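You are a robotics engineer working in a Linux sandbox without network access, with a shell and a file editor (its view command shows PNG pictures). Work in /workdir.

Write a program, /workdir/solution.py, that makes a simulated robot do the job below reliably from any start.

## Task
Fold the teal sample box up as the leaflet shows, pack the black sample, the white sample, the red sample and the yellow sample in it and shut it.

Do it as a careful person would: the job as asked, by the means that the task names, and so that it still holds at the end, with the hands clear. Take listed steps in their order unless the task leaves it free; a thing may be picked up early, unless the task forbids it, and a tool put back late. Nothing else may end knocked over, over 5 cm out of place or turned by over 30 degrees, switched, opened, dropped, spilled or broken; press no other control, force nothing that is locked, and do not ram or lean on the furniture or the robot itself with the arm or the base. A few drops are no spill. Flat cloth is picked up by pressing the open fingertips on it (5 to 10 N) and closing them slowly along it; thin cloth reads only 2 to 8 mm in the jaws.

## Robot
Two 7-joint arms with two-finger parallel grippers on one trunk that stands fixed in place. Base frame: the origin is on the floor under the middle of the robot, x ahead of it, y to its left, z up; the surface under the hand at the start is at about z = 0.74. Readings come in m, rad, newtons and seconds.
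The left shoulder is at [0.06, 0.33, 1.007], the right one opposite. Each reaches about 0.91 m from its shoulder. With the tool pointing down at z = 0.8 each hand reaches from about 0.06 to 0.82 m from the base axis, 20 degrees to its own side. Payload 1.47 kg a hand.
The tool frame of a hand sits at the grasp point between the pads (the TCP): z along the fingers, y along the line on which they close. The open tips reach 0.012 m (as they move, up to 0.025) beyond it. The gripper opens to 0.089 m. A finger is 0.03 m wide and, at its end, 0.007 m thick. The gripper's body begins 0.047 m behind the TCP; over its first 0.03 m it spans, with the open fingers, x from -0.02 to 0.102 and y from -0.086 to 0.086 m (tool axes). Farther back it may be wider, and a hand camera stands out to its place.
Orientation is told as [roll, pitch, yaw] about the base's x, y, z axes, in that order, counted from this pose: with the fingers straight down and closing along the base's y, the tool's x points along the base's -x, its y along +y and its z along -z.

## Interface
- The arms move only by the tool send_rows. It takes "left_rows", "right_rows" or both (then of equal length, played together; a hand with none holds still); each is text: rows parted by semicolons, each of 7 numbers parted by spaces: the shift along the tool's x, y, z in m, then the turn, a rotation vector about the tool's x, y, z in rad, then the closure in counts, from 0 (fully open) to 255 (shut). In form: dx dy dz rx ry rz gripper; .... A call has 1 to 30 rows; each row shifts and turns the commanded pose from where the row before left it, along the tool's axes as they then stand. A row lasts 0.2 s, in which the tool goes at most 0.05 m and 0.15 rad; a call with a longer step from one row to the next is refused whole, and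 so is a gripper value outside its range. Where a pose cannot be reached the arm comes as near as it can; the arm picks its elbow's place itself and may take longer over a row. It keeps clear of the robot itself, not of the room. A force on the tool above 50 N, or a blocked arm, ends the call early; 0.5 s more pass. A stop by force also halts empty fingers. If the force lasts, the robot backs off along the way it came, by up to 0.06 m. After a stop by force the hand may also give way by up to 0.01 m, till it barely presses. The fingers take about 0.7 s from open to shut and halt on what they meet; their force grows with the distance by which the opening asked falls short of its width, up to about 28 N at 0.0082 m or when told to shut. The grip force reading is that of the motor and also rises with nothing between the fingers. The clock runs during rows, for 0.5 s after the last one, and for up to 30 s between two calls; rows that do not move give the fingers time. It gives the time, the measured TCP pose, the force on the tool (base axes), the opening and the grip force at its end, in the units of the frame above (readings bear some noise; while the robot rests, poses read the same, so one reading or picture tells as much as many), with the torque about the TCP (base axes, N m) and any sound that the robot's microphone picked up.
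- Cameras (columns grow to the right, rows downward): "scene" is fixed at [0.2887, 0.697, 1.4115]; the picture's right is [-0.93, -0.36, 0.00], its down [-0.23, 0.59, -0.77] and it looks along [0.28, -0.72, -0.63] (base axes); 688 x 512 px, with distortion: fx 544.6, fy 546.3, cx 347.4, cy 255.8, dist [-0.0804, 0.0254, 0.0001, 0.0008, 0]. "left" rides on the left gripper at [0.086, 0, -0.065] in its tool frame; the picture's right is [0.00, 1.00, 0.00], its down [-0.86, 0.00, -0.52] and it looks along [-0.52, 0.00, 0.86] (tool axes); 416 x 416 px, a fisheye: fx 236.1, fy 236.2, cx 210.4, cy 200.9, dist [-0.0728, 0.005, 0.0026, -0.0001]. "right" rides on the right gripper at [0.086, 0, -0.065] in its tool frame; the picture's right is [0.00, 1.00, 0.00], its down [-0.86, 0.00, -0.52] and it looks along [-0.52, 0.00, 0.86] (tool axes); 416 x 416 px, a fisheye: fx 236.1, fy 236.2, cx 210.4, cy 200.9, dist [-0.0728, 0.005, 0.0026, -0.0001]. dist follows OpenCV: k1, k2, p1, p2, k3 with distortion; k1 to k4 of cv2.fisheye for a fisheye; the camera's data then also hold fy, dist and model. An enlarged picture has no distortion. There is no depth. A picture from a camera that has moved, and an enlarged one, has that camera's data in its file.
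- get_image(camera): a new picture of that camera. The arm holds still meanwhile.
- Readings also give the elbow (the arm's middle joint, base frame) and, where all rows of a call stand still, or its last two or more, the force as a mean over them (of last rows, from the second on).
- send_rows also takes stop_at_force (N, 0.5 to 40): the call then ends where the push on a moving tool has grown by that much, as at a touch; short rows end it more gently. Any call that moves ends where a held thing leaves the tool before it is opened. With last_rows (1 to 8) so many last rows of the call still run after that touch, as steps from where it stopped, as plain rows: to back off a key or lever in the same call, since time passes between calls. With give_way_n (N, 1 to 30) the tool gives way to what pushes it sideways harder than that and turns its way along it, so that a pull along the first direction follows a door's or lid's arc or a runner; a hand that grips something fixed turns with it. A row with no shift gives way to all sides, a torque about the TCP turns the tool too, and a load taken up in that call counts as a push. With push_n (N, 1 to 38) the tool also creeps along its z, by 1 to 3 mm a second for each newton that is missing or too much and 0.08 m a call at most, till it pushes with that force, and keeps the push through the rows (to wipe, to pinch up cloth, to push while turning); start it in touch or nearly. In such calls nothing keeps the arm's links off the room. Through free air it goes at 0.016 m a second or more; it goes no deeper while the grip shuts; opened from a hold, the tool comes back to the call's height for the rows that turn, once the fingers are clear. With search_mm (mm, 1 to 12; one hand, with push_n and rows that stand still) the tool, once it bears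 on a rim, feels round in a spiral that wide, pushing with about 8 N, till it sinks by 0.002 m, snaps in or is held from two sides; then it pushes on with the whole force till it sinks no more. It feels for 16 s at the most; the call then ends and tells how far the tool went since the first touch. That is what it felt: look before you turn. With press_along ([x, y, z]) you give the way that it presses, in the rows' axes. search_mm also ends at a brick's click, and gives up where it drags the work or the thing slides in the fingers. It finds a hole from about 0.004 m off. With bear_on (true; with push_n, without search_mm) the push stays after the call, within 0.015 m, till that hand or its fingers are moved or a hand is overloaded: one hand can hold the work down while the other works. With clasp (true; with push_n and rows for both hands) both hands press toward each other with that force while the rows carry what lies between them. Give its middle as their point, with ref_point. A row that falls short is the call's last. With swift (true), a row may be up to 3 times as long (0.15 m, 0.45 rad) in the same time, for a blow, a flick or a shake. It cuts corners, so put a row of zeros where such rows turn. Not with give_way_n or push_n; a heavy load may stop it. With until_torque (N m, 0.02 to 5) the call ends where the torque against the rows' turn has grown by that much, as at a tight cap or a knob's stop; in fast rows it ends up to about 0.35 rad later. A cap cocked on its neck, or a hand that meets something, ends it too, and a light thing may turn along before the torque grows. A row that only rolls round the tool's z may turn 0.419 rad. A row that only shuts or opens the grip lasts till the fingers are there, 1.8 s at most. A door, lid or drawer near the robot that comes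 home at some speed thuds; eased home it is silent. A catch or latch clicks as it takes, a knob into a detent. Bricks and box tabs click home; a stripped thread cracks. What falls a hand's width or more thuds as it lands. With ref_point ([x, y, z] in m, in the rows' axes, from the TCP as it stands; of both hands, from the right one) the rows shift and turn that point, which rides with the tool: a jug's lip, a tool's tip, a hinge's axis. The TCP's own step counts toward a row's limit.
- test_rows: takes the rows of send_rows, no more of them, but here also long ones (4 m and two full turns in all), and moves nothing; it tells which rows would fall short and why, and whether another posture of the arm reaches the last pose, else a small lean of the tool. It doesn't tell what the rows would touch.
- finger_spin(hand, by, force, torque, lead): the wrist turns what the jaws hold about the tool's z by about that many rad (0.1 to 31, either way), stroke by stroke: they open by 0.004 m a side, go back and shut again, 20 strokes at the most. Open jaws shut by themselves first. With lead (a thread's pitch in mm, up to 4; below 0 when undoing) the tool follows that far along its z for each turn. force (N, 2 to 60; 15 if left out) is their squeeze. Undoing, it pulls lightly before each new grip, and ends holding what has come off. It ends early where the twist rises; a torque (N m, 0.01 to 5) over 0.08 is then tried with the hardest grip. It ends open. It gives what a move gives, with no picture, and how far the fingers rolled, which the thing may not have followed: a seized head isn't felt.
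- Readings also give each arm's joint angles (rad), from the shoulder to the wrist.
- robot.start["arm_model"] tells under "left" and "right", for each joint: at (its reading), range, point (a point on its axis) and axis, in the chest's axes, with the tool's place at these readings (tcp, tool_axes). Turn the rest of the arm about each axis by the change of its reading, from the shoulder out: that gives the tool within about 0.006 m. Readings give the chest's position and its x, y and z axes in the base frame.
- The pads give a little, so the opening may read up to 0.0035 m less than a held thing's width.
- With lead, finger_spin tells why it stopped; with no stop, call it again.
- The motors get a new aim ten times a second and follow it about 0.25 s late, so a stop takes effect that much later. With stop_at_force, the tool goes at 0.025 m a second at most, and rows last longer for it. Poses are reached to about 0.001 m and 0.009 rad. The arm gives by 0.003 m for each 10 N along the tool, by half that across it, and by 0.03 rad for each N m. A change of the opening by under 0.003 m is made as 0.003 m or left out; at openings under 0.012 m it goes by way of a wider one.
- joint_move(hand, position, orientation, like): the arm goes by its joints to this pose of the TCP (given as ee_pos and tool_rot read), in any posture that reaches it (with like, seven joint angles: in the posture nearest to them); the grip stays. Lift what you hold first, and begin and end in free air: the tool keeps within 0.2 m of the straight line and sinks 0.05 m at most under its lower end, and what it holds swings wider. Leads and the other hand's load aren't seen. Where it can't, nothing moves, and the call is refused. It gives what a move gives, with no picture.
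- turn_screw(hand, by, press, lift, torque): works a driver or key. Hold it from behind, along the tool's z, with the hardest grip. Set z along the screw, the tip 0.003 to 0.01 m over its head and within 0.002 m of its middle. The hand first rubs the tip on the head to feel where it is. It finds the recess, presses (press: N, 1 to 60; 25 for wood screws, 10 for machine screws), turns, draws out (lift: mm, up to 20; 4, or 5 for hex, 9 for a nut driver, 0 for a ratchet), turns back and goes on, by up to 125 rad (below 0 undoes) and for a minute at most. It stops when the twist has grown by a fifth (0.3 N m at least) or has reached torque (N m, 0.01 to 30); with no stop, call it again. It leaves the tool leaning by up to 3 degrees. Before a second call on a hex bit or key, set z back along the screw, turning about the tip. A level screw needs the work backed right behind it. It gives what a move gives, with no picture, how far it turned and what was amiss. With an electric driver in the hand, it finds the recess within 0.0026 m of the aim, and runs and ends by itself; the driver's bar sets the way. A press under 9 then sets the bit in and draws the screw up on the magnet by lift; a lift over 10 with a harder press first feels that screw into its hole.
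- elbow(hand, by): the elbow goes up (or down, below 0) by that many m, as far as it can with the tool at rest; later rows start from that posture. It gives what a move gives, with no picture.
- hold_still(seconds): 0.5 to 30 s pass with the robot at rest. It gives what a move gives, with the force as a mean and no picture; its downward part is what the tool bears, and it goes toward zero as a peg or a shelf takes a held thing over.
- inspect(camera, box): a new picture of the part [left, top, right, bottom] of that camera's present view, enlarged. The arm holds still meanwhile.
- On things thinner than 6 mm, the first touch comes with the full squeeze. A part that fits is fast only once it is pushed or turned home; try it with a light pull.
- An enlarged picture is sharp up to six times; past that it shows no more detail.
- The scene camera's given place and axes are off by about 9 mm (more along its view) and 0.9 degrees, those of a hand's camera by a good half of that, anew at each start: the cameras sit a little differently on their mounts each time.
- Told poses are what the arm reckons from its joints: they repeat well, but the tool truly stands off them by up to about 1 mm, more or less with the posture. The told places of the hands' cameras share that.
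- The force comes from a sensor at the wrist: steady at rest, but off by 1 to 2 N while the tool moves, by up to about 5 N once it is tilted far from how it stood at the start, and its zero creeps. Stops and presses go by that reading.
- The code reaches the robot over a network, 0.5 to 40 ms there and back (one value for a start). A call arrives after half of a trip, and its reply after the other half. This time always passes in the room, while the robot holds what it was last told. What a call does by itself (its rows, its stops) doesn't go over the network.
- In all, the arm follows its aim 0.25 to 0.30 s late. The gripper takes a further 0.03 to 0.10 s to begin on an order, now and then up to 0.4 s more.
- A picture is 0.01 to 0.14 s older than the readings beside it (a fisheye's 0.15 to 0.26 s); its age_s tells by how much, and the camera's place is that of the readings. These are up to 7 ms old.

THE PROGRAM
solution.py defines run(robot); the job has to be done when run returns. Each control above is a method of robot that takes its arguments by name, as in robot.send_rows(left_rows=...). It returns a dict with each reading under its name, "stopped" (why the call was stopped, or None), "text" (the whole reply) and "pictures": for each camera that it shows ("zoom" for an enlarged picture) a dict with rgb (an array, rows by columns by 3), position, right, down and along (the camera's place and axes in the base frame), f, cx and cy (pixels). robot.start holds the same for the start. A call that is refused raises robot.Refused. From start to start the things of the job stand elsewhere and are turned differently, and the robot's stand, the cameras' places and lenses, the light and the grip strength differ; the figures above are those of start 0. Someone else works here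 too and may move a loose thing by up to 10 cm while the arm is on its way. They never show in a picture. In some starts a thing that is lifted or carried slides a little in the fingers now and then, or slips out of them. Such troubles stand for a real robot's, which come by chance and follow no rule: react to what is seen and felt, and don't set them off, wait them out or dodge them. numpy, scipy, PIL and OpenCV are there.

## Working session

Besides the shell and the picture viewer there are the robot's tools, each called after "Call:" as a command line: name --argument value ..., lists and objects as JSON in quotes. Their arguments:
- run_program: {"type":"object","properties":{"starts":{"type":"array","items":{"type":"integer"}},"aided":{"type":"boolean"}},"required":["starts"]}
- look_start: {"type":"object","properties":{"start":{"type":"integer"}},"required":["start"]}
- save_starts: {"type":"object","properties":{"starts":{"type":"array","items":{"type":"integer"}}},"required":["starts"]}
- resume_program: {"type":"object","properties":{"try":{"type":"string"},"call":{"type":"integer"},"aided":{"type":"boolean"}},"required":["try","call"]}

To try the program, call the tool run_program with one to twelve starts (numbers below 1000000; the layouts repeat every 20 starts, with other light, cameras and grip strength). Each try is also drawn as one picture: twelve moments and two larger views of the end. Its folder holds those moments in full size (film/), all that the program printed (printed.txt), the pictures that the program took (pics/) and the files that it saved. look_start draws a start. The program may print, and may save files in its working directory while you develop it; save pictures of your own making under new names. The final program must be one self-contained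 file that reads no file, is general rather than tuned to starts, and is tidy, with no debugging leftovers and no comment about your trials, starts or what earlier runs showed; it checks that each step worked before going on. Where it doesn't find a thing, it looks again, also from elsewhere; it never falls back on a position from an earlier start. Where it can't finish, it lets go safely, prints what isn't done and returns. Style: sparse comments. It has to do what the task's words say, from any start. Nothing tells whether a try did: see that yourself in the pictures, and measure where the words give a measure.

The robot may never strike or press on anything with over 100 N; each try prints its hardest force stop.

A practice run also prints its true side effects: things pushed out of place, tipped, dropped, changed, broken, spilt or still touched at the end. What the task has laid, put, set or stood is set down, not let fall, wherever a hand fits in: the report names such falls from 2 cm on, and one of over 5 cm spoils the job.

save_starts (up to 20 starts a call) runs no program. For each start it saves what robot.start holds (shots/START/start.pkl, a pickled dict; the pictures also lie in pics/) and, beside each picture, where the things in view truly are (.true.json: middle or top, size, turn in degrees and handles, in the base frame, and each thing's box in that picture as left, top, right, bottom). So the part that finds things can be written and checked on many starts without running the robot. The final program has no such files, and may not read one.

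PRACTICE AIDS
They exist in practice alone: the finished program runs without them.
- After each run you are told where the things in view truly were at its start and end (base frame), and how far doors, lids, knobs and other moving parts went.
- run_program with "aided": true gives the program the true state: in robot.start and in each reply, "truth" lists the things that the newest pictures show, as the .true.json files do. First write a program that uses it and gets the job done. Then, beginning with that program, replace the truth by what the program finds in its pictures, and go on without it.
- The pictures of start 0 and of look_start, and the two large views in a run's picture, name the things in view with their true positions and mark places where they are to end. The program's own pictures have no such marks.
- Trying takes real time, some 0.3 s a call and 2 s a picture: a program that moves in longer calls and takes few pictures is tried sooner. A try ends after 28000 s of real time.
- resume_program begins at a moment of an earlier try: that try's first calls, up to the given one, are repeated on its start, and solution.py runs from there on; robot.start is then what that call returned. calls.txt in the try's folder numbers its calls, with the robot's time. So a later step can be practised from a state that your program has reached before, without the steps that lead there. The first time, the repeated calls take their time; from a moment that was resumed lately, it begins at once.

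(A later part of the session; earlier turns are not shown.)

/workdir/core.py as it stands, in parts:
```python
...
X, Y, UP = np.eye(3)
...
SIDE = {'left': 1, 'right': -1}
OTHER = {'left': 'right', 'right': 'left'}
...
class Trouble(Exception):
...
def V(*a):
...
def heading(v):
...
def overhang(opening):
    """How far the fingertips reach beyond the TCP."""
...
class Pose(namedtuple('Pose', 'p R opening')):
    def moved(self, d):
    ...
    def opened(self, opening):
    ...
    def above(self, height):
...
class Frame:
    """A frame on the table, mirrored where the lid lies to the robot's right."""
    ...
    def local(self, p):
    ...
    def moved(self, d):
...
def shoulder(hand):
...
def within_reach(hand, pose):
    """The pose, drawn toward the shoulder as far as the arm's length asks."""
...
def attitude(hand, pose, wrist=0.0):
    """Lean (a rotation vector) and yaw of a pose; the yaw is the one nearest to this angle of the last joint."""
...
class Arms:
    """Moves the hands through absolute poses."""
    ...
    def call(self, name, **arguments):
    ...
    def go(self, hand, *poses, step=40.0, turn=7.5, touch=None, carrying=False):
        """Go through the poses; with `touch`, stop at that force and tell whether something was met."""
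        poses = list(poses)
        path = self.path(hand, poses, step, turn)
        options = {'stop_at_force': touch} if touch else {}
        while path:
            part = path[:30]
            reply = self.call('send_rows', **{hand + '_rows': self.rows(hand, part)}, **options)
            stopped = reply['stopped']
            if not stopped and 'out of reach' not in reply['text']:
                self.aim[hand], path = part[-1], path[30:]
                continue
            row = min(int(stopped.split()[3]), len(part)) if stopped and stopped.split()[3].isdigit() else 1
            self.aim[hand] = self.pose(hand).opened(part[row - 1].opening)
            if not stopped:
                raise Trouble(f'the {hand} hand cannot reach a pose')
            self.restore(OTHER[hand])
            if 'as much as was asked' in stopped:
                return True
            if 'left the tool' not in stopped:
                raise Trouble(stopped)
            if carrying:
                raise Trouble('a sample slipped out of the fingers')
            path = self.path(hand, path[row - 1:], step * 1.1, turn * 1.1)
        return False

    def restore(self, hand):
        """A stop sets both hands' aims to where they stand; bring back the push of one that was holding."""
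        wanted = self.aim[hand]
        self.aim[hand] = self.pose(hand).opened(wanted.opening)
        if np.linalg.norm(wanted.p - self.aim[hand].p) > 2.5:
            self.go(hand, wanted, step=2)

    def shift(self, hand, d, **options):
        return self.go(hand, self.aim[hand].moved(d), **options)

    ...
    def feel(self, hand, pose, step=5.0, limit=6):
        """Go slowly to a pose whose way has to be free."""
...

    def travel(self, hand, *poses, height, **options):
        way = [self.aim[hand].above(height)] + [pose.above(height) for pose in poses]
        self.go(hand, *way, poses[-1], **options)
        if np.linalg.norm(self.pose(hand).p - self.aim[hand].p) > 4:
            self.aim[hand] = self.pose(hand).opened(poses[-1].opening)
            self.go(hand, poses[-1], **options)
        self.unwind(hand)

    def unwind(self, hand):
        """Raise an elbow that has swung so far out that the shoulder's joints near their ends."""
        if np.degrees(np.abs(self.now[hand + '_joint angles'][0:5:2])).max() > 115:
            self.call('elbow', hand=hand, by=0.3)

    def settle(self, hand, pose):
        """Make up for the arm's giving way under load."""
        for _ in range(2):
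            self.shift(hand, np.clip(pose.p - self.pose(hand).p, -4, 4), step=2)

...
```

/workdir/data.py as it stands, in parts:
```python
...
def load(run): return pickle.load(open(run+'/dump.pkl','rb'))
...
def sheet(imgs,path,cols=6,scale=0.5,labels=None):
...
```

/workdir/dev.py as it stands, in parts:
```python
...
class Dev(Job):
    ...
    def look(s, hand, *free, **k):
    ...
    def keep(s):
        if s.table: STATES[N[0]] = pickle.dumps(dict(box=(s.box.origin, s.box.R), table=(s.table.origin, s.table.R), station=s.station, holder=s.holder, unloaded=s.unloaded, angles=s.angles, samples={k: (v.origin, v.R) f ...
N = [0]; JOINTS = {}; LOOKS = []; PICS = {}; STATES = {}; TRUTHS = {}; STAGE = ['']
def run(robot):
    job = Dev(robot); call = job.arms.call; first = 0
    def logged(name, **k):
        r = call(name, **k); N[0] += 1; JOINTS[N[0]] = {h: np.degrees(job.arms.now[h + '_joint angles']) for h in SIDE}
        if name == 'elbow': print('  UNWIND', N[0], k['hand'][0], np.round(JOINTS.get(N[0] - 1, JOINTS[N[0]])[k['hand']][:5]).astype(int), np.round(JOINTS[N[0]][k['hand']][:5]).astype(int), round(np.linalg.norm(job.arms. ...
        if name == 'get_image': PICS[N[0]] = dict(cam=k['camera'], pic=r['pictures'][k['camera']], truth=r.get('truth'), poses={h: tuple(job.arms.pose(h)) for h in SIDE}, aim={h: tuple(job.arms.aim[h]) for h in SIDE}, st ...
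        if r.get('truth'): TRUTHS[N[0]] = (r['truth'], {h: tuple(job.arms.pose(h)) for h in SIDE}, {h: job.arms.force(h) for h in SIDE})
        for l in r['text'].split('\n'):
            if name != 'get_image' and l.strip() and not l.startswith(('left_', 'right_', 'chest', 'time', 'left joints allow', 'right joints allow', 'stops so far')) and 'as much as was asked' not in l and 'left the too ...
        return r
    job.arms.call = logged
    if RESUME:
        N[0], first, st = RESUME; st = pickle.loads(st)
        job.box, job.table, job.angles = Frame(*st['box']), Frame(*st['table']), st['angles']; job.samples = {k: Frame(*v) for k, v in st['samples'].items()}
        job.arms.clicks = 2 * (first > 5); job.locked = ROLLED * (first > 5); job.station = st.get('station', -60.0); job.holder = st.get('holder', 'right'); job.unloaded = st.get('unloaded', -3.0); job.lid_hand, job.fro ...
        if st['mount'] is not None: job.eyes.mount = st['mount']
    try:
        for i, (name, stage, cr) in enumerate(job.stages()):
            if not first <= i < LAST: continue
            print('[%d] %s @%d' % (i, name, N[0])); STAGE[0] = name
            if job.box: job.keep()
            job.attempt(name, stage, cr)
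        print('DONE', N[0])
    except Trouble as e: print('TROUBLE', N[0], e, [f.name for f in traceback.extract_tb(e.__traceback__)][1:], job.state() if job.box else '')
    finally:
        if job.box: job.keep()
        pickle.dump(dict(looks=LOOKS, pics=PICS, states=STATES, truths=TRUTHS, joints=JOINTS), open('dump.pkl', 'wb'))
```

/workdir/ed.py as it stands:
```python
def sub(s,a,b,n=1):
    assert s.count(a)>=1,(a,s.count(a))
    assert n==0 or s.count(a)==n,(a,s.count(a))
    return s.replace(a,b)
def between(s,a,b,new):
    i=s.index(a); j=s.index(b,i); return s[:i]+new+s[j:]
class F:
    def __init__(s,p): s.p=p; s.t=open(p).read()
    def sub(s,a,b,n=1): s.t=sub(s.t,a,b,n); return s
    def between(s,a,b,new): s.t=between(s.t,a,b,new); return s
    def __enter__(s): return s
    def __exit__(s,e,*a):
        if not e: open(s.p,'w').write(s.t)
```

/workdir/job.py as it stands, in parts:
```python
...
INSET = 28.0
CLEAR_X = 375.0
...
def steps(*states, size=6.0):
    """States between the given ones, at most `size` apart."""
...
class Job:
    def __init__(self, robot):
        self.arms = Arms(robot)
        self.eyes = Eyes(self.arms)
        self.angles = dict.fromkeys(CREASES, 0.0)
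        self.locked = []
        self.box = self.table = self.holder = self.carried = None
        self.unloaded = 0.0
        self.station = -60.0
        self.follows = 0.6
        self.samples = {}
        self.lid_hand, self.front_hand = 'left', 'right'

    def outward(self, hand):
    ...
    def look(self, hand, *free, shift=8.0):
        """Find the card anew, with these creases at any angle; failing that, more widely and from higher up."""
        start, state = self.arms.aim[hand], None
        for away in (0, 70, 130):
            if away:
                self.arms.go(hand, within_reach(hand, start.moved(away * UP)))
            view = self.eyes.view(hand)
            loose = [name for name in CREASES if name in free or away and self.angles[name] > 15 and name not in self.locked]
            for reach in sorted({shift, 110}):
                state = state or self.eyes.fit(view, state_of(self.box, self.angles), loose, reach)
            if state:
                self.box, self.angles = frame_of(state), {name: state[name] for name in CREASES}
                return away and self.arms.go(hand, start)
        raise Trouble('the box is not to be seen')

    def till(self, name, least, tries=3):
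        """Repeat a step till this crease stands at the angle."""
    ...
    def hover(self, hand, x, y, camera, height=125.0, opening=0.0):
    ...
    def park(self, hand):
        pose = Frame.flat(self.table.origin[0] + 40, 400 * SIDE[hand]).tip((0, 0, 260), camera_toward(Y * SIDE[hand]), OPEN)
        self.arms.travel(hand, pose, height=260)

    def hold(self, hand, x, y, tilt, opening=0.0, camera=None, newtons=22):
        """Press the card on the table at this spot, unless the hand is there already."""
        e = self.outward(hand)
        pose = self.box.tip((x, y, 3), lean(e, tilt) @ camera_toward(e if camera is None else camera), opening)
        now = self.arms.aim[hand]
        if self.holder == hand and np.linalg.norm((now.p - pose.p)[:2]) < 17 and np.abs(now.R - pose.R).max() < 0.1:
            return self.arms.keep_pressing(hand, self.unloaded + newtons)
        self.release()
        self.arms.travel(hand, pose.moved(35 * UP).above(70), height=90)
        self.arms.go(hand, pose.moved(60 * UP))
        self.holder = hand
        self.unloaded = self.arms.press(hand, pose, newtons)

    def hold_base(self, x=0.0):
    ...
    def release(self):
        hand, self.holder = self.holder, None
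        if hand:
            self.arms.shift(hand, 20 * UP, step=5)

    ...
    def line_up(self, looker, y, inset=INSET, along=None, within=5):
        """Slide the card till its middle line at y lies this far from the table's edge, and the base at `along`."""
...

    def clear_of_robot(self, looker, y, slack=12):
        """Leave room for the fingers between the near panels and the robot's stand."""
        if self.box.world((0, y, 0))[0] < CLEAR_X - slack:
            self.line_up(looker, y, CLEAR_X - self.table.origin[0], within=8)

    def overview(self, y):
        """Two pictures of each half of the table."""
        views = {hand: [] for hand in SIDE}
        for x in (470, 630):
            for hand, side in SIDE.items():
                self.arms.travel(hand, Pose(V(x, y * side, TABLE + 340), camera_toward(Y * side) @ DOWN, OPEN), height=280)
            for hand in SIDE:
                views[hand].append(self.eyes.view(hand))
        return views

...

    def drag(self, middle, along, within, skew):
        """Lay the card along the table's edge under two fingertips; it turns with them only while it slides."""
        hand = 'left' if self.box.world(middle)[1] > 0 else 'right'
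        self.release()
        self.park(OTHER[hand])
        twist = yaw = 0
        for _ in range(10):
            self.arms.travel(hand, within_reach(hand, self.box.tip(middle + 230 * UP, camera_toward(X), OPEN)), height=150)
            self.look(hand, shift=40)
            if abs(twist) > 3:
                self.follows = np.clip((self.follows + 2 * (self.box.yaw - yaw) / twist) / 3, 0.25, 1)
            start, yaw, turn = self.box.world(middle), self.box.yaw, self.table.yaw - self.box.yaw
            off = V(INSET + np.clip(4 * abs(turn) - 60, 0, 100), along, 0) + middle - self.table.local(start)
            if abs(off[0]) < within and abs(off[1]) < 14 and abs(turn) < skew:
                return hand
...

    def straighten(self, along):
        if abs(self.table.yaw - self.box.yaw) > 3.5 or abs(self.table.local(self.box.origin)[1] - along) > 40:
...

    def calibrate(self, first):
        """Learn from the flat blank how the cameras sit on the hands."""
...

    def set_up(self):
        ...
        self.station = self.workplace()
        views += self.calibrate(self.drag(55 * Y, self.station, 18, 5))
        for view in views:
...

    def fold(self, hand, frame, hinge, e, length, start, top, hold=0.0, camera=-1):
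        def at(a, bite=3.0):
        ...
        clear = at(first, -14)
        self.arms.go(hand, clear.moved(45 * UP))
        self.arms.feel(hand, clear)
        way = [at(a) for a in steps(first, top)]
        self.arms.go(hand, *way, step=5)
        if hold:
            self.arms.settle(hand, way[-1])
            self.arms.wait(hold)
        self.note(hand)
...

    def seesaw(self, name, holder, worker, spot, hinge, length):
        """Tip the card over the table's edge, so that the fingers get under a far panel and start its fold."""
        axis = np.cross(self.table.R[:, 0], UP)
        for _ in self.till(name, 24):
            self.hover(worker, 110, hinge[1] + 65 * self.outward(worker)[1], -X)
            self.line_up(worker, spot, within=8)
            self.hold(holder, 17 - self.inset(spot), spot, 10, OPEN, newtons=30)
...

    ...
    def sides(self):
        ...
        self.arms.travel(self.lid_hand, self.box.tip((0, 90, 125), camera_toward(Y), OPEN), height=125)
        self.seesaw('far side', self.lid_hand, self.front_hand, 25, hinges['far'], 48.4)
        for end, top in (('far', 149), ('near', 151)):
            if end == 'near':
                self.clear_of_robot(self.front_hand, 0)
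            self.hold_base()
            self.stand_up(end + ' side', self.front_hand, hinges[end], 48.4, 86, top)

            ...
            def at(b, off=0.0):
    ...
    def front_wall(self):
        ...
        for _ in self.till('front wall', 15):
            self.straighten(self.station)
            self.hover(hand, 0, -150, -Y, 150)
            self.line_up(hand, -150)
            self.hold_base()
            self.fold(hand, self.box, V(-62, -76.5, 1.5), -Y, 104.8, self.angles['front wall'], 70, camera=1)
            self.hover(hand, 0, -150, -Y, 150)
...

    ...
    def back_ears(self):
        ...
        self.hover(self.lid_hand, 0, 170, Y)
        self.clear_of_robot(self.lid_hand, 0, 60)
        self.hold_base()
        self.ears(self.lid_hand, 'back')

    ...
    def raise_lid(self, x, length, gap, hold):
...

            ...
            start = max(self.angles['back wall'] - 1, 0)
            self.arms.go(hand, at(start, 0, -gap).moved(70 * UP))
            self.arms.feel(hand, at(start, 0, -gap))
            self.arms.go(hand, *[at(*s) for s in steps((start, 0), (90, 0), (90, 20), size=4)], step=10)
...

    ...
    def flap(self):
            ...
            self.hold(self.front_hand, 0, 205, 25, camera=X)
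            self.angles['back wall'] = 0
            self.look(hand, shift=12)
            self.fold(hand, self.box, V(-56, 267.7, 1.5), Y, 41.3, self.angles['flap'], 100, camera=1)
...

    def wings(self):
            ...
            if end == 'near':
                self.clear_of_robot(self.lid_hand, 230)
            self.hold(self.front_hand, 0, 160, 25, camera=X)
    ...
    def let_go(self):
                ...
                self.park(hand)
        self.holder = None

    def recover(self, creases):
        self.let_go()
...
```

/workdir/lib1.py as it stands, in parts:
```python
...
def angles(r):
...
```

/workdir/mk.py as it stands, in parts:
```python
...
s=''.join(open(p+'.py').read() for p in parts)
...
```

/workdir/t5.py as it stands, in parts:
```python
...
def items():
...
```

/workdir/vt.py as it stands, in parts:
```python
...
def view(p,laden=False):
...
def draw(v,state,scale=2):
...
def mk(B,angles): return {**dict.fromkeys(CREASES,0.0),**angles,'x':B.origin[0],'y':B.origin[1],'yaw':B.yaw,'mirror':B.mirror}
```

```bash
cd /workdir && python3 - <<'EOF'
from ed import *
with F('core.py') as f:
    f.between("    def unwind(self","    def settle(self",'''    def unwind(self, hand, limit):
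        """Where the elbow has swung out beyond the limit, take the upright posture again, well above the work."""
        pose, joints = self.aim[hand], np.degrees(self.now[hand + '_joint angles'])
        bearing = SIDE[hand] * heading(pose.p - shoulder(hand))
        if max(abs(joints[0] + bearing), abs(joints[2])) > limit:
            like = np.radians([-bearing, -10, 0, joints[3], 0, 60, SIDE[hand] * attitude(hand, pose)[3] - 180 - bearing])
            self.go(hand, pose.above(220))
            with suppress(Trouble):
                self.call('joint_move', hand=hand, position=self.now[hand + '_ee_pos'], orientation=self.now[hand + '_tool_rot'], like=like.tolist())
                self.aim[hand] = self.pose(hand).opened(pose.opening)
            self.go(hand, pose)

''')
    f.sub("        self.unwind(hand)\n","        self.unwind(hand, swing)\n")
    f.sub("def travel(self, hand, *poses, height, **options):","def travel(self, hand, *poses, height, swing=80):")
    f.sub("self.go(hand, *way, poses[-1], **options)","self.go(hand, *way, poses[-1])").sub("self.go(hand, poses[-1], **options)","self.go(hand, poses[-1])")
    f.sub('''            self.restore(OTHER[hand])
            if 'as much as was asked' in stopped:
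                return True
            if 'left the tool' not in stopped:
                raise Trouble(stopped)
''','''            other, wanted = OTHER[hand], self.aim[OTHER[hand]]
            self.aim[other] = self.pose(other).opened(wanted.opening)
            if 'as much as was asked' not in stopped and 'left the tool' not in stopped:
                raise Trouble(stopped)
            # A stop sets both hands' aims to where they stand; a hand that held the card has to press again.
            if np.linalg.norm(wanted.p - self.aim[other].p) > 2.5:
                self.go(other, wanted, step=2)
            if 'as much as was asked' in stopped:
                return True
''')
    f.between("    def restore(self","    def shift(self","")
with F('job.py') as f:
    f.sub("self.arms.travel(hand, pose, height=260)","self.arms.travel(hand, pose, height=260, swing=20)")
    f.sub("        self.locked = []\n","        self.locked = []\n        self.lid_held = False\n")
    f.sub('''        start, state = self.arms.aim[hand], None
''','''        start, state = self.arms.aim[hand], None
        if self.locked and not self.lid_held:
            free += ('back wall',)
''')
    f.sub('''        self.holder = hand
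        self.unloaded''','''        self.holder, self.lid_held = hand, y > 125
        if self.lid_held:
            self.angles['back wall'] = 0
        self.unloaded''')
    f.sub("        hand, self.holder = self.holder, None\n","        hand, self.holder, self.lid_held = self.holder, None, False\n")
    f.sub("        self.holder = None\n\n    def recover","        self.holder, self.lid_held = None, False\n\n    def recover")
    f.sub("            self.angles['back wall'] = 0\n            self.look(hand, shift=12)","            self.look(hand, shift=12)")
    f.between("    def clear_of_robot(self","    def overview(self",'''    def clear_of_robot(self, looker, y, width, along, slack=22):
        """Leave room for the hand between the robot and a near panel, which still has to overhang the edge."""
        inset = min(CLEAR_X - self.table.origin[0], width - 23)
        if inset - self.inset(y) > slack:
            self.bring(inset, along)
        if self.inset(y) > width - 16:
            self.hover(looker, 0, y + 100 * self.outward(looker)[1], self.outward(looker))
            self.line_up(looker, y, inset)

    def check_overhang(self, way):
        tips = self.table.local([pose.p + pose.R @ (x, y, overhang(0)) for pose in way for x in (-15, 15) for y in (-7, 7)])
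        if ((tips[:, 2] < -6) & (tips[:, 0] > -4)).any():
            raise Trouble('the card does not overhang the table far enough')

''')
    f.sub("def drag(self, middle, along, within, skew):","def drag(self, middle, inset, along, within, skew):")
    f.sub("off = V(INSET + np.clip(4 * abs(turn) - 60, 0, 100), along, 0)","off = V(inset + np.clip(4 * abs(turn) - 60, 0, 100), along, 0)")
    f.sub("self.drag(55 * Y, self.station,","self.drag(55 * Y, INSET, self.station,",2)
    f.between("    def straighten(self","    def calibrate(self",'''    def bring(self, inset, along):
        """Drag the half-folded box by its base, unless it lies about right."""
        off = self.table.local(self.box.origin)[:2] - (inset, along)
        if abs(self.table.yaw - self.box.yaw) > 3.5 or abs(off[0]) > 22 or abs(off[1]) > 40:
            self.park(self.drag(np.clip(30 - self.inset(0), 0, 40) * X, inset, along, 6, 1.5))

''')
    f.sub("self.straighten(","self.bring(INSET, ",0)
    f.sub('''        self.arms.go(hand, clear.moved(45 * UP))
        self.arms.feel(hand, clear)
        way = [at(a) for a in steps(first, top)]
''','''        way = [at(a) for a in steps(first, top)]
        self.check_overhang(way)
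        self.arms.go(hand, clear.moved(45 * UP))
        self.arms.feel(hand, clear)
''')
    f.sub('''            self.arms.go(hand, at(start, 0, -gap).moved(70 * UP))
''','''            self.check_overhang([at(start)])
            self.arms.go(hand, at(start, 0, -gap).moved(70 * UP))
''')
    f.sub("self.clear_of_robot(self.front_hand, 0)\n","self.clear_of_robot(self.front_hand, -35, 134.7, self.station)\n")
    f.sub("self.clear_of_robot(self.lid_hand, 230)","self.clear_of_robot(self.lid_hand, 230, 122.6, self.station - 70)")
    f.sub("        self.clear_of_robot(self.lid_hand, 0, 60)\n","")
    f.sub('''            self.hover(hand, 0, -150, -Y, 150)
            self.clear_of_robot(hand, 0, 60)
            self.hold_base()
''','''            self.clear_of_robot(hand, 0, 134.7, self.station, 60)
            self.hold_base()
            self.hover(hand, 0, -150, -Y, 150)
''')
    f.sub('''        self.bring(INSET, self.station - 70)
        self.hold(self.front_hand, 0, 160, 25, camera=X)
        self.seesaw('far wing', self.front_hand, self.lid_hand, 152, hinges['far'], 41)
''','''        self.seesaw('far wing', self.front_hand, self.lid_hand, 152, hinges['far'], 41, self.station - 70)
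''')
    f.sub("25, hinges['far'], 48.4)","25, hinges['far'], 48.4, self.station)")
    f.sub("def seesaw(self, name, holder, worker, spot, hinge, length):","def seesaw(self, name, holder, worker, spot, hinge, length, along):")
    f.sub("        for _ in self.till(name, 24):\n","        for _ in self.till(name, 24):\n            self.bring(INSET, along)\n")
with F('dev.py') as f:
    f.sub("if name == 'elbow': print","if name == 'joint_move': print")
    f.sub("job.arms.clicks = 2","job.lid_held = st.get('lid_held', first == 9); job.arms.clicks = 2").sub("holder=s.holder,","holder=s.holder, lid_held=s.lid_held,")
EOF
grep -n "def sides" -A12 job.py; grep -n "def wings" -A10 job.py; grep -n "def hold(" -A17 job.py; python3 mk.py dev 99 runs/054_start32 449 9
```

```text
315:    def sides(self):
316-        hinges = {end: V(86.3 * s, -35, 1.5) for end, s in ENDS.items()}
317-        self.arms.travel(self.lid_hand, self.box.tip((0, 90, 125), camera_toward(Y), OPEN), height=125)
318-        self.seesaw('far side', self.lid_hand, self.front_hand, 25, hinges['far'], 48.4, self.station)
319-        for end, top in (('far', 149), ('near', 151)):
320-            if end == 'near':
321-                self.clear_of_robot(self.front_hand, -35, 134.7, self.station)
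322-            self.hold_base()
323-            self.stand_up(end + ' side', self.front_hand, hinges[end], 48.4, 86, top)
324-
325-    def ears(self, hand, which):
326-        """The inner finger sweeps each ear round; the outer one backs the side."""
327-        e = self.outward(hand)
533:    def wings(self):
534-        hinges = {end: V(82 * s, 230, 1.5) for end, s in ENDS.items()}
535-        self.seesaw('far wing', self.front_hand, self.lid_hand, 152, hinges['far'], 41, self.station - 70)
536-        for end in ('far', 'near'):
537-            if end == 'near':
538-                self.clear_of_robot(self.lid_hand, 230, 122.6, self.station - 70)
539-            self.hold(self.front_hand, 0, 160, 25, camera=X)
540-            self.stand_up(end + ' wing', self.lid_hand, hinges[end], 41, 90.5, 159)
541-
542-    def open_box(self):
543-        self.hold_base()
98:    def hold(self, hand, x, y, tilt, opening=0.0, camera=None, newtons=22):
99-        """Press the card on the table at this spot, unless the hand is there already."""
100-        e = self.outward(hand)
101-        pose = self.box.tip((x, y, 3), lean(e, tilt) @ camera_toward(e if camera is None else camera), opening)
102-        now = self.arms.aim[hand]
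103-        if self.holder == hand and np.linalg.norm((now.p - pose.p)[:2]) < 17 and np.abs(now.R - pose.R).max() < 0.1:
104-            return self.arms.keep_pressing(hand, self.unloaded + newtons)
105-        self.release()
106-        self.arms.travel(hand, pose.moved(35 * UP).above(70), height=90)
107-        self.arms.go(hand, pose.moved(60 * UP))
108-        self.holder, self.lid_held = hand, y > 125
109-        if self.lid_held:
110-            self.angles['back wall'] = 0
111-        self.unloaded = self.arms.press(hand, pose, newtons)
112-
113-    def hold_base(self, x=0.0):
114-        if self.angles['inner wall'] > 80:
115-            self.hold(self.front_hand, x, -30, 20)
```

```bash
cd /workdir && python3 - <<'EOF'
from ed import *
with F('core.py') as f:
    f.sub("self.go(hand, pose.above(220))","self.go(hand, within_reach(hand, pose.above(220)))")
with F('job.py') as f:
    f.sub("        self.seesaw('far wing'","        if self.lid_held:\n            self.hold(self.front_hand, 0, 160, 25, camera=X)\n        self.seesaw('far wing'")
EOF
python3 mk.py dev 99 runs/054_start32 449 9
```

```text
(no output)
```

Call:
resume_program --try "runs/054_start32" --call 449 --aided true

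```text
start 32: the program ran to its end; ended at 1491 s after 366 calls; force stops 0; side effects: none; picture: runs/056_start32/film.png
truly, at the start (base frame, m): teal sample box middle [0.43, -0.089, 0.741], turned 3.0 degrees; black sample middle [0.583, 0.238, 0.761], turned -8.0 degrees; teal sample box inside top [0.43, -0.088, 0.743], turned 3.0 degrees; white sample middle [0.596, 0.333, 0.761], turned -8.0 degrees; red sample middle [0.492, -0.441, 0.761], turned 83.0 degrees; yellow sample middle [0.397, -0.429, 0.761], turned 83.0 degrees; parts board middle [0.445, -0.435, 0.746], turned 83.0 degrees; teal sample box inner wall middle [0.44, -0.244, 0.741], turned to 0.0 degrees (shut 90.0, open 0.0); teal sample box wall top middle [0.438, -0.217, 0.741], turned to -0.0 degrees (shut 90.0, open 0.0); teal sample box lid middle [0.418, 0.107, 0.741], turned to 0.0 degrees (shut 90.0, open 0.0); teal sample box right lid wing middle [0.518, 0.116, 0.741], turned to 0.0 degrees (shut 90.0, open 0.0); teal sample box back wall middle [0.424, 0.011, 0.741], turned to -0.0 degrees (shut 90.0, open 0.0); teal sample box front wall middle [0.436, -0.19, 0.741], turned to -0.0 degrees (shut 90.0, open 0.0); teal sample box right front ear middle [0.547, -0.185, 0.741], turned to -0.0 degrees (shut 90.0, open 0.0); teal sample box right back ear middle [0.534, 0.017, 0.741], turned to 0.0 degrees (shut 90.0, open 0.0); teal sample box lid flap middle [0.413, 0.197, 0.741], turned to 0.0 degrees (shut 90.0, open 0.0)
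truly, at the end (base frame, m): teal sample box middle [0.366, -0.06, 0.741], turned -1.0 degrees; black sample middle [0.401, -0.029, 0.752], turned 179.0 degrees; teal sample box inside top [0.366, -0.059, 0.743], turned -1.0 degrees; white sample middle [0.328, -0.026, 0.752], turned 179.0 degrees; parts board middle [0.445, -0.435, 0.746], turned 83.0 degrees; teal sample box wall top middle [0.364, -0.134, 0.79], turned to 88.0 degrees (shut 90.0, open 0.0); teal sample box front wall middle [0.364, -0.137, 0.766], turned to 89.4 degrees (shut 90.0, open 0.0); teal sample box inner wall middle [0.364, -0.13, 0.766], turned to 91.1 degrees (shut 90.0, open 0.0); teal sample box lid flap middle [0.364, -0.126, 0.771], turned to 87.4 degrees (shut 90.0, open 0.0); teal sample box lid middle [0.366, -0.053, 0.79], turned to 92.1 degrees (shut 90.0, open 0.0); parts board middle [0.59, 0.286, 0.746], turned -8.0 degrees; teal sample box left lid wing middle [0.285, -0.055, 0.772], turned to 94.4 degrees (shut 90.0, open 0.0); teal sample box left side middle [0.279, -0.058, 0.766], turned to 89.3 degrees (shut 90.0, open 0.0); teal sample box right lid wing middle [0.446, -0.058, 0.772], turned to 96.1 degrees (shut 90.0, open 0.0); teal sample box right side middle [0.452, -0.062, 0.766], turned to 91.3 degrees (shut 90.0, open 0.0)
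truly, parts that move: teal sample box inner wall turns from 90 (shut) to 0 (open) degrees: 0 at the start, 0 to 91.2 on the way, 91.1 at the end; teal sample box wall top turns from 90 (shut) to 0 (open) degrees: -0 at the start, -0 to 88 on the way, 88 at the end; teal sample box lid turns from 90 (shut) to 0 (open) degrees: 0 at the start, 0 to 92.1 on the way, 92.1 at the end; teal sample box right lid wing turns from 90 (shut) to 0 (open) degrees: 0 at the start, 0 to 160.6 on the way, 96.1 at the end; teal sample box back wall turns from 90 (shut) to 0 (open) degrees: -0 at the start, -0 to 90.6 on the way, 87.4 at the end; teal sample box front wall turns from 90 (shut) to 0 (open) degrees: -0 at the start, -0 to 89.4 on the way, 89.4 at the end; teal sample box right front ear turns from 90 (shut) to 0 (open) degrees: -0 at the start, -0 to 89.6 on the way, 89.6 at the end; teal sample box right back ear turns from 90 (shut) to 0 (open) degrees: 0 at the start, 0 to 95.3 on the way, 91.5 at the end
4 in29 y-132 -1.2 e(0.5 0.3 -0.1) s0.82  | 
  575 in98 y-134 0.9 e(-0.4 0.3 -0.2) s0.83  | BW=7
  587 in100 y-133 1.1 e(1.9 -0.5 -0.0) s1.00 NW:1(+1) |  tilt9
  *594 NW=158 tilt9 F[-1  1  2] w0.0
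  597 in101 y-133 -0.1 e(1.6 -1.2 -0.1) s0.99 NW:94(-1) | NW=94 tilt9
[10] raising the lid @597
  UNWIND 611 l [ 31 -60 -31 147 -27] [-18 -49   1 148   0] 0.8
  617 AGAIN in100 y-132 -0.1 e(0.6 0.9 -0.1) s0.72  | NFE=90
  630 in31 y-130 -2.0 e(0.8 0.3 0.1) s0.74  | 
  641 in26 y-132 -0.3 e(-0.6 0.2 0.0) s0.85  | 
  645 in28 y-134 -0.2 e(0.9 -1.7 0.1) s0.93 BW:10(+3) | 
  *659 BW=90 L=21 F[0 1 0] w0.0
  662 in28 y-131 -0.6 e(-0.1 0.3 -0.2) s0.93 BW:45(-0) | BW=45
  680 in59 y-107 -0.8 e(-0.4 -0.2 -0.1) s0.96  | BW=41
  691 in93 y-80 -0.7 e(0.0 -0.5 0.1) s0.93  | 
  699 in117 y-60 -0.9 e(0.2 -0.7 -0.2) s0.91  | BW=40
  703 in117 y-58 -0.8 e(0.2 1.0 -0.1) s0.99 BW:40(-0) | 
  UNWIND 706 r [ 24 -57 -27 147 -23] [-18 -49   1 149   1] 0.7
[11] packing the black sample @707
  711 (4 calls) moved 12 e [ 0.9 -1.2 -3. ] 0 1.8
  *714 L=7 F[-1  1  3] w59.9
  719 in116 y-60 -0.9 e(-0.3 -1.0 -0.1) s0.98  | 
  *722  F[ 0  0 -2] w59.9 -2.4
   held 714:[ 2  0 12]/0 723:[ 1 -2 13]/0
  *726  F[0 0 0] w66.4 [36. 32. 23.]
[12] packing the white sample @727
  731 (4 calls) moved 10 e [ 1.  -1.5 -2. ] 0 1.6
  *734  F[0 0 0] w59.9
  739 in118 y-59 -1.1 e(-1.2 -0.2 -0.0) s0.98  | 
  *742  F[0 1 0] w59.9 6.2
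   held 734:[ 1 -1 15]/0 743:[ 1  1 22]/0
  *746  F[0 0 0] w66.4 [-36.  32.  22.]
  UNWIND 749 l [-39 -51  16 148  12] [-17 -48   1 148   0] 3.4
[13] packing the red sample @750
  754 (4 calls) moved 9 e [ 2.1 -1.2  1. ] -1 1.4
  *757  F[0 0 2] w59.9
  761 in117 y-59 -1.1 e(-0.8 0.7 -0.0) s1.00  | 
  *764  F[0 0 1] w59.9 0.7
   held 757:[-1 -1 16]/0 759:[-1  1 17]/1
  *768  F[0 0 0] w66.4 [ 35. -24.  23.]
[14] packing the yellow sample @769
  773 (4 calls) moved 5 e [ 1.  -0.7  0. ] 0 1.3
  *776  F[0 1 2] w59.9
  780 in118 y-58 -1.1 e(0.2 1.7 -0.0) s0.99  | 
  *783  F[0 1 0] w59.9 7.7
   held 776:[ 0  0 17]/0 784:[ 3  2 23]/0
  *787  F[0 0 1] w66.4 [-39. -27.  22.]
  UNWIND 790 r [ 17 -55 -23 148 -19] [-18 -49   1 149   0] 1.3
[15] shutting the lid @791
  793 in117 y-60 -1.4 e(0.7 -0.8 -0.3) s0.98 BW:37(-2) | 
  *798 BW=90 L=50 NBE=90 F[0 2 1] w0.0
  *802 F=72 F[ 0 -1  3] w0.0
  *803 L=71 F=111 F[ 2 -3  3] w0.0
  *804 L=77 F=106 F[ 2 -3  2] w0.0
  *809 L=89 F=91 F[0 0 1] w0.0
  814 in117 y-60 -1.4 e(0.4 0.2 -0.3) s0.98 L:91(-1) F:72(-16) NW:68(-26) FW:91(-5) | BW=87 L=92 F=87
DONE 815
```

```bash
cd /workdir && head -24 runs/056_start32/printed.txt | cut -c1-140; cat > t10.py <<'EOF'
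from vt import *
d=load('runs/056_start32'); P=d['pics']; st=d['states']; E.mount=pickle.loads(st[max(st)])['mount']
ims=[];lab=[]
for n in (564,575,617,630):
    s=pickle.loads(st[n]); v=view(P[n]); ims.append(draw(v,mk(Frame(*s['box']),s['angles']),1)); lab.append(n); print({k:round(a) for k,a in s['angles'].items()})
sheet(ims,'v/a.png',4,0.9,lab)
EOF
python3 t10.py
```

```text
[9] folding the wings @449
  UNWIND 453 r [120 -54 -59 144 -45] [ 59 -26  -7 146  18] 1.4
  476 in24 y-131 -2.0 e(-1.4 -0.1 -0.2) s0.94 FW:-0(-0) | IW=91 BW=3 F=50 NS=90 NBE=86 FS=92 FBE=95 tilt4
  *479 NW=12 tilt6 F[-11  -6  31] w88.0
Trying folding the wings again: the left hand met something on its way.
  RECOVER 482 ['wings', 'seesaw', 'fold', 'feel'] NW=1 tilt9
  UNWIND 490 r [ 53 -74 -39 145 -38] [-18 -49   1 149   1] 1.2
  493 in26 y-131 -2.2 e(-0.0 0.0 -0.0) s0.97 BW:6(+2) NW:-2(+99) FW:0(+99) | FW=89 WT=88 BW=4 L=3 FFE=90
  506 in26 y-131 -2.3 e(-0.9 -0.0 -0.2) s0.93 FW:-0(-0) |  tilt6
  *511  tilt8 F[-11  -4  31] w88.0
  *514 L=1 FW=68 tilt10 F[ 5  0 -3] w0.0
  518 in27 y-131 -1.6 e(-1.1 -0.4 -0.5) s0.92 FW:31(-1) | NW=-1 FW=32 tilt5
  531 in27 y-132 -2.2 e(-0.7 -0.2 -0.3) s1.00 FW:30(-3) |  tilt6
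Trying folding the wings again: the card does not overhang the table far enough.
  RECOVER 531 ['wings', 'stand_up', 'fold', 'check_overhang']  tilt6
  538 in27 y-132 -2.0 e(0.1 0.1 -0.2) s0.97 BW:7(+2) NW:-4(+99) FW:32(+99) | L=3
  550 in27 y-132 -2.0 e(-0.3 -0.2 -0.2) s1.00 FW:31(-2) |  tilt7
  *556 FW=161 tilt7 F[0 0 2] w0.0
  559 in28 y-132 -1.5 e(-1.0 -0.9 -0.4) s0.99 FW:95(-1) | FW=96 tilt7
  564 in29 y-132 -1.2 e(0.5 0.3 -0.1) s0.82  | 
  575 in98 y-134 0.9 e(-0.4 0.3 -0.2) s0.83  | BW=7
  587 in100 y-133 1.1 e(1.9 -0.5 -0.0) s1.00 NW:1(+1) |  tilt9
  *594 NW=158 tilt9 F[-1  1  2] w0.0
  597 in101 y-133 -0.1 e(1.6 -1.2 -0.1) s0.99 NW:94(-1) | NW=94 tilt9
{'base': 0, 'front wall': 89, 'wall top': 90, 'inner wall': 90, 'back wall': 7, 'lid': 0, 'flap': 49, 'near side': 91, 'near wing': -4, 'near front ear': 90, 'near back ear': 85, 'far side': 91, 'far wing': 96, 'far front ear': 90, 'far back ear': 95}
{'base': 0, 'front wall': 89, 'wall top': 90, 'inner wall': 90, 'back wall': 10, 'lid': 0, 'flap': 50, 'near side': 91, 'near wing': -3, 'near front ear': 90, 'near back ear': 85, 'far side': 91, 'far wing': 96, 'far front ear': 90, 'far back ear': 95}Traceback (most recent call last):
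  File "/workdir/t10.py", line 5, in <module>
    s=pickle.loads(st[n]); v=view(P[n]); ims.append(draw(v,mk(Frame(*s['box']),s['angles']),1)); lab.append(n); print({k:round(a) for k,a in s['angles'].items()})
                                  ~^^^
KeyError: 617
```

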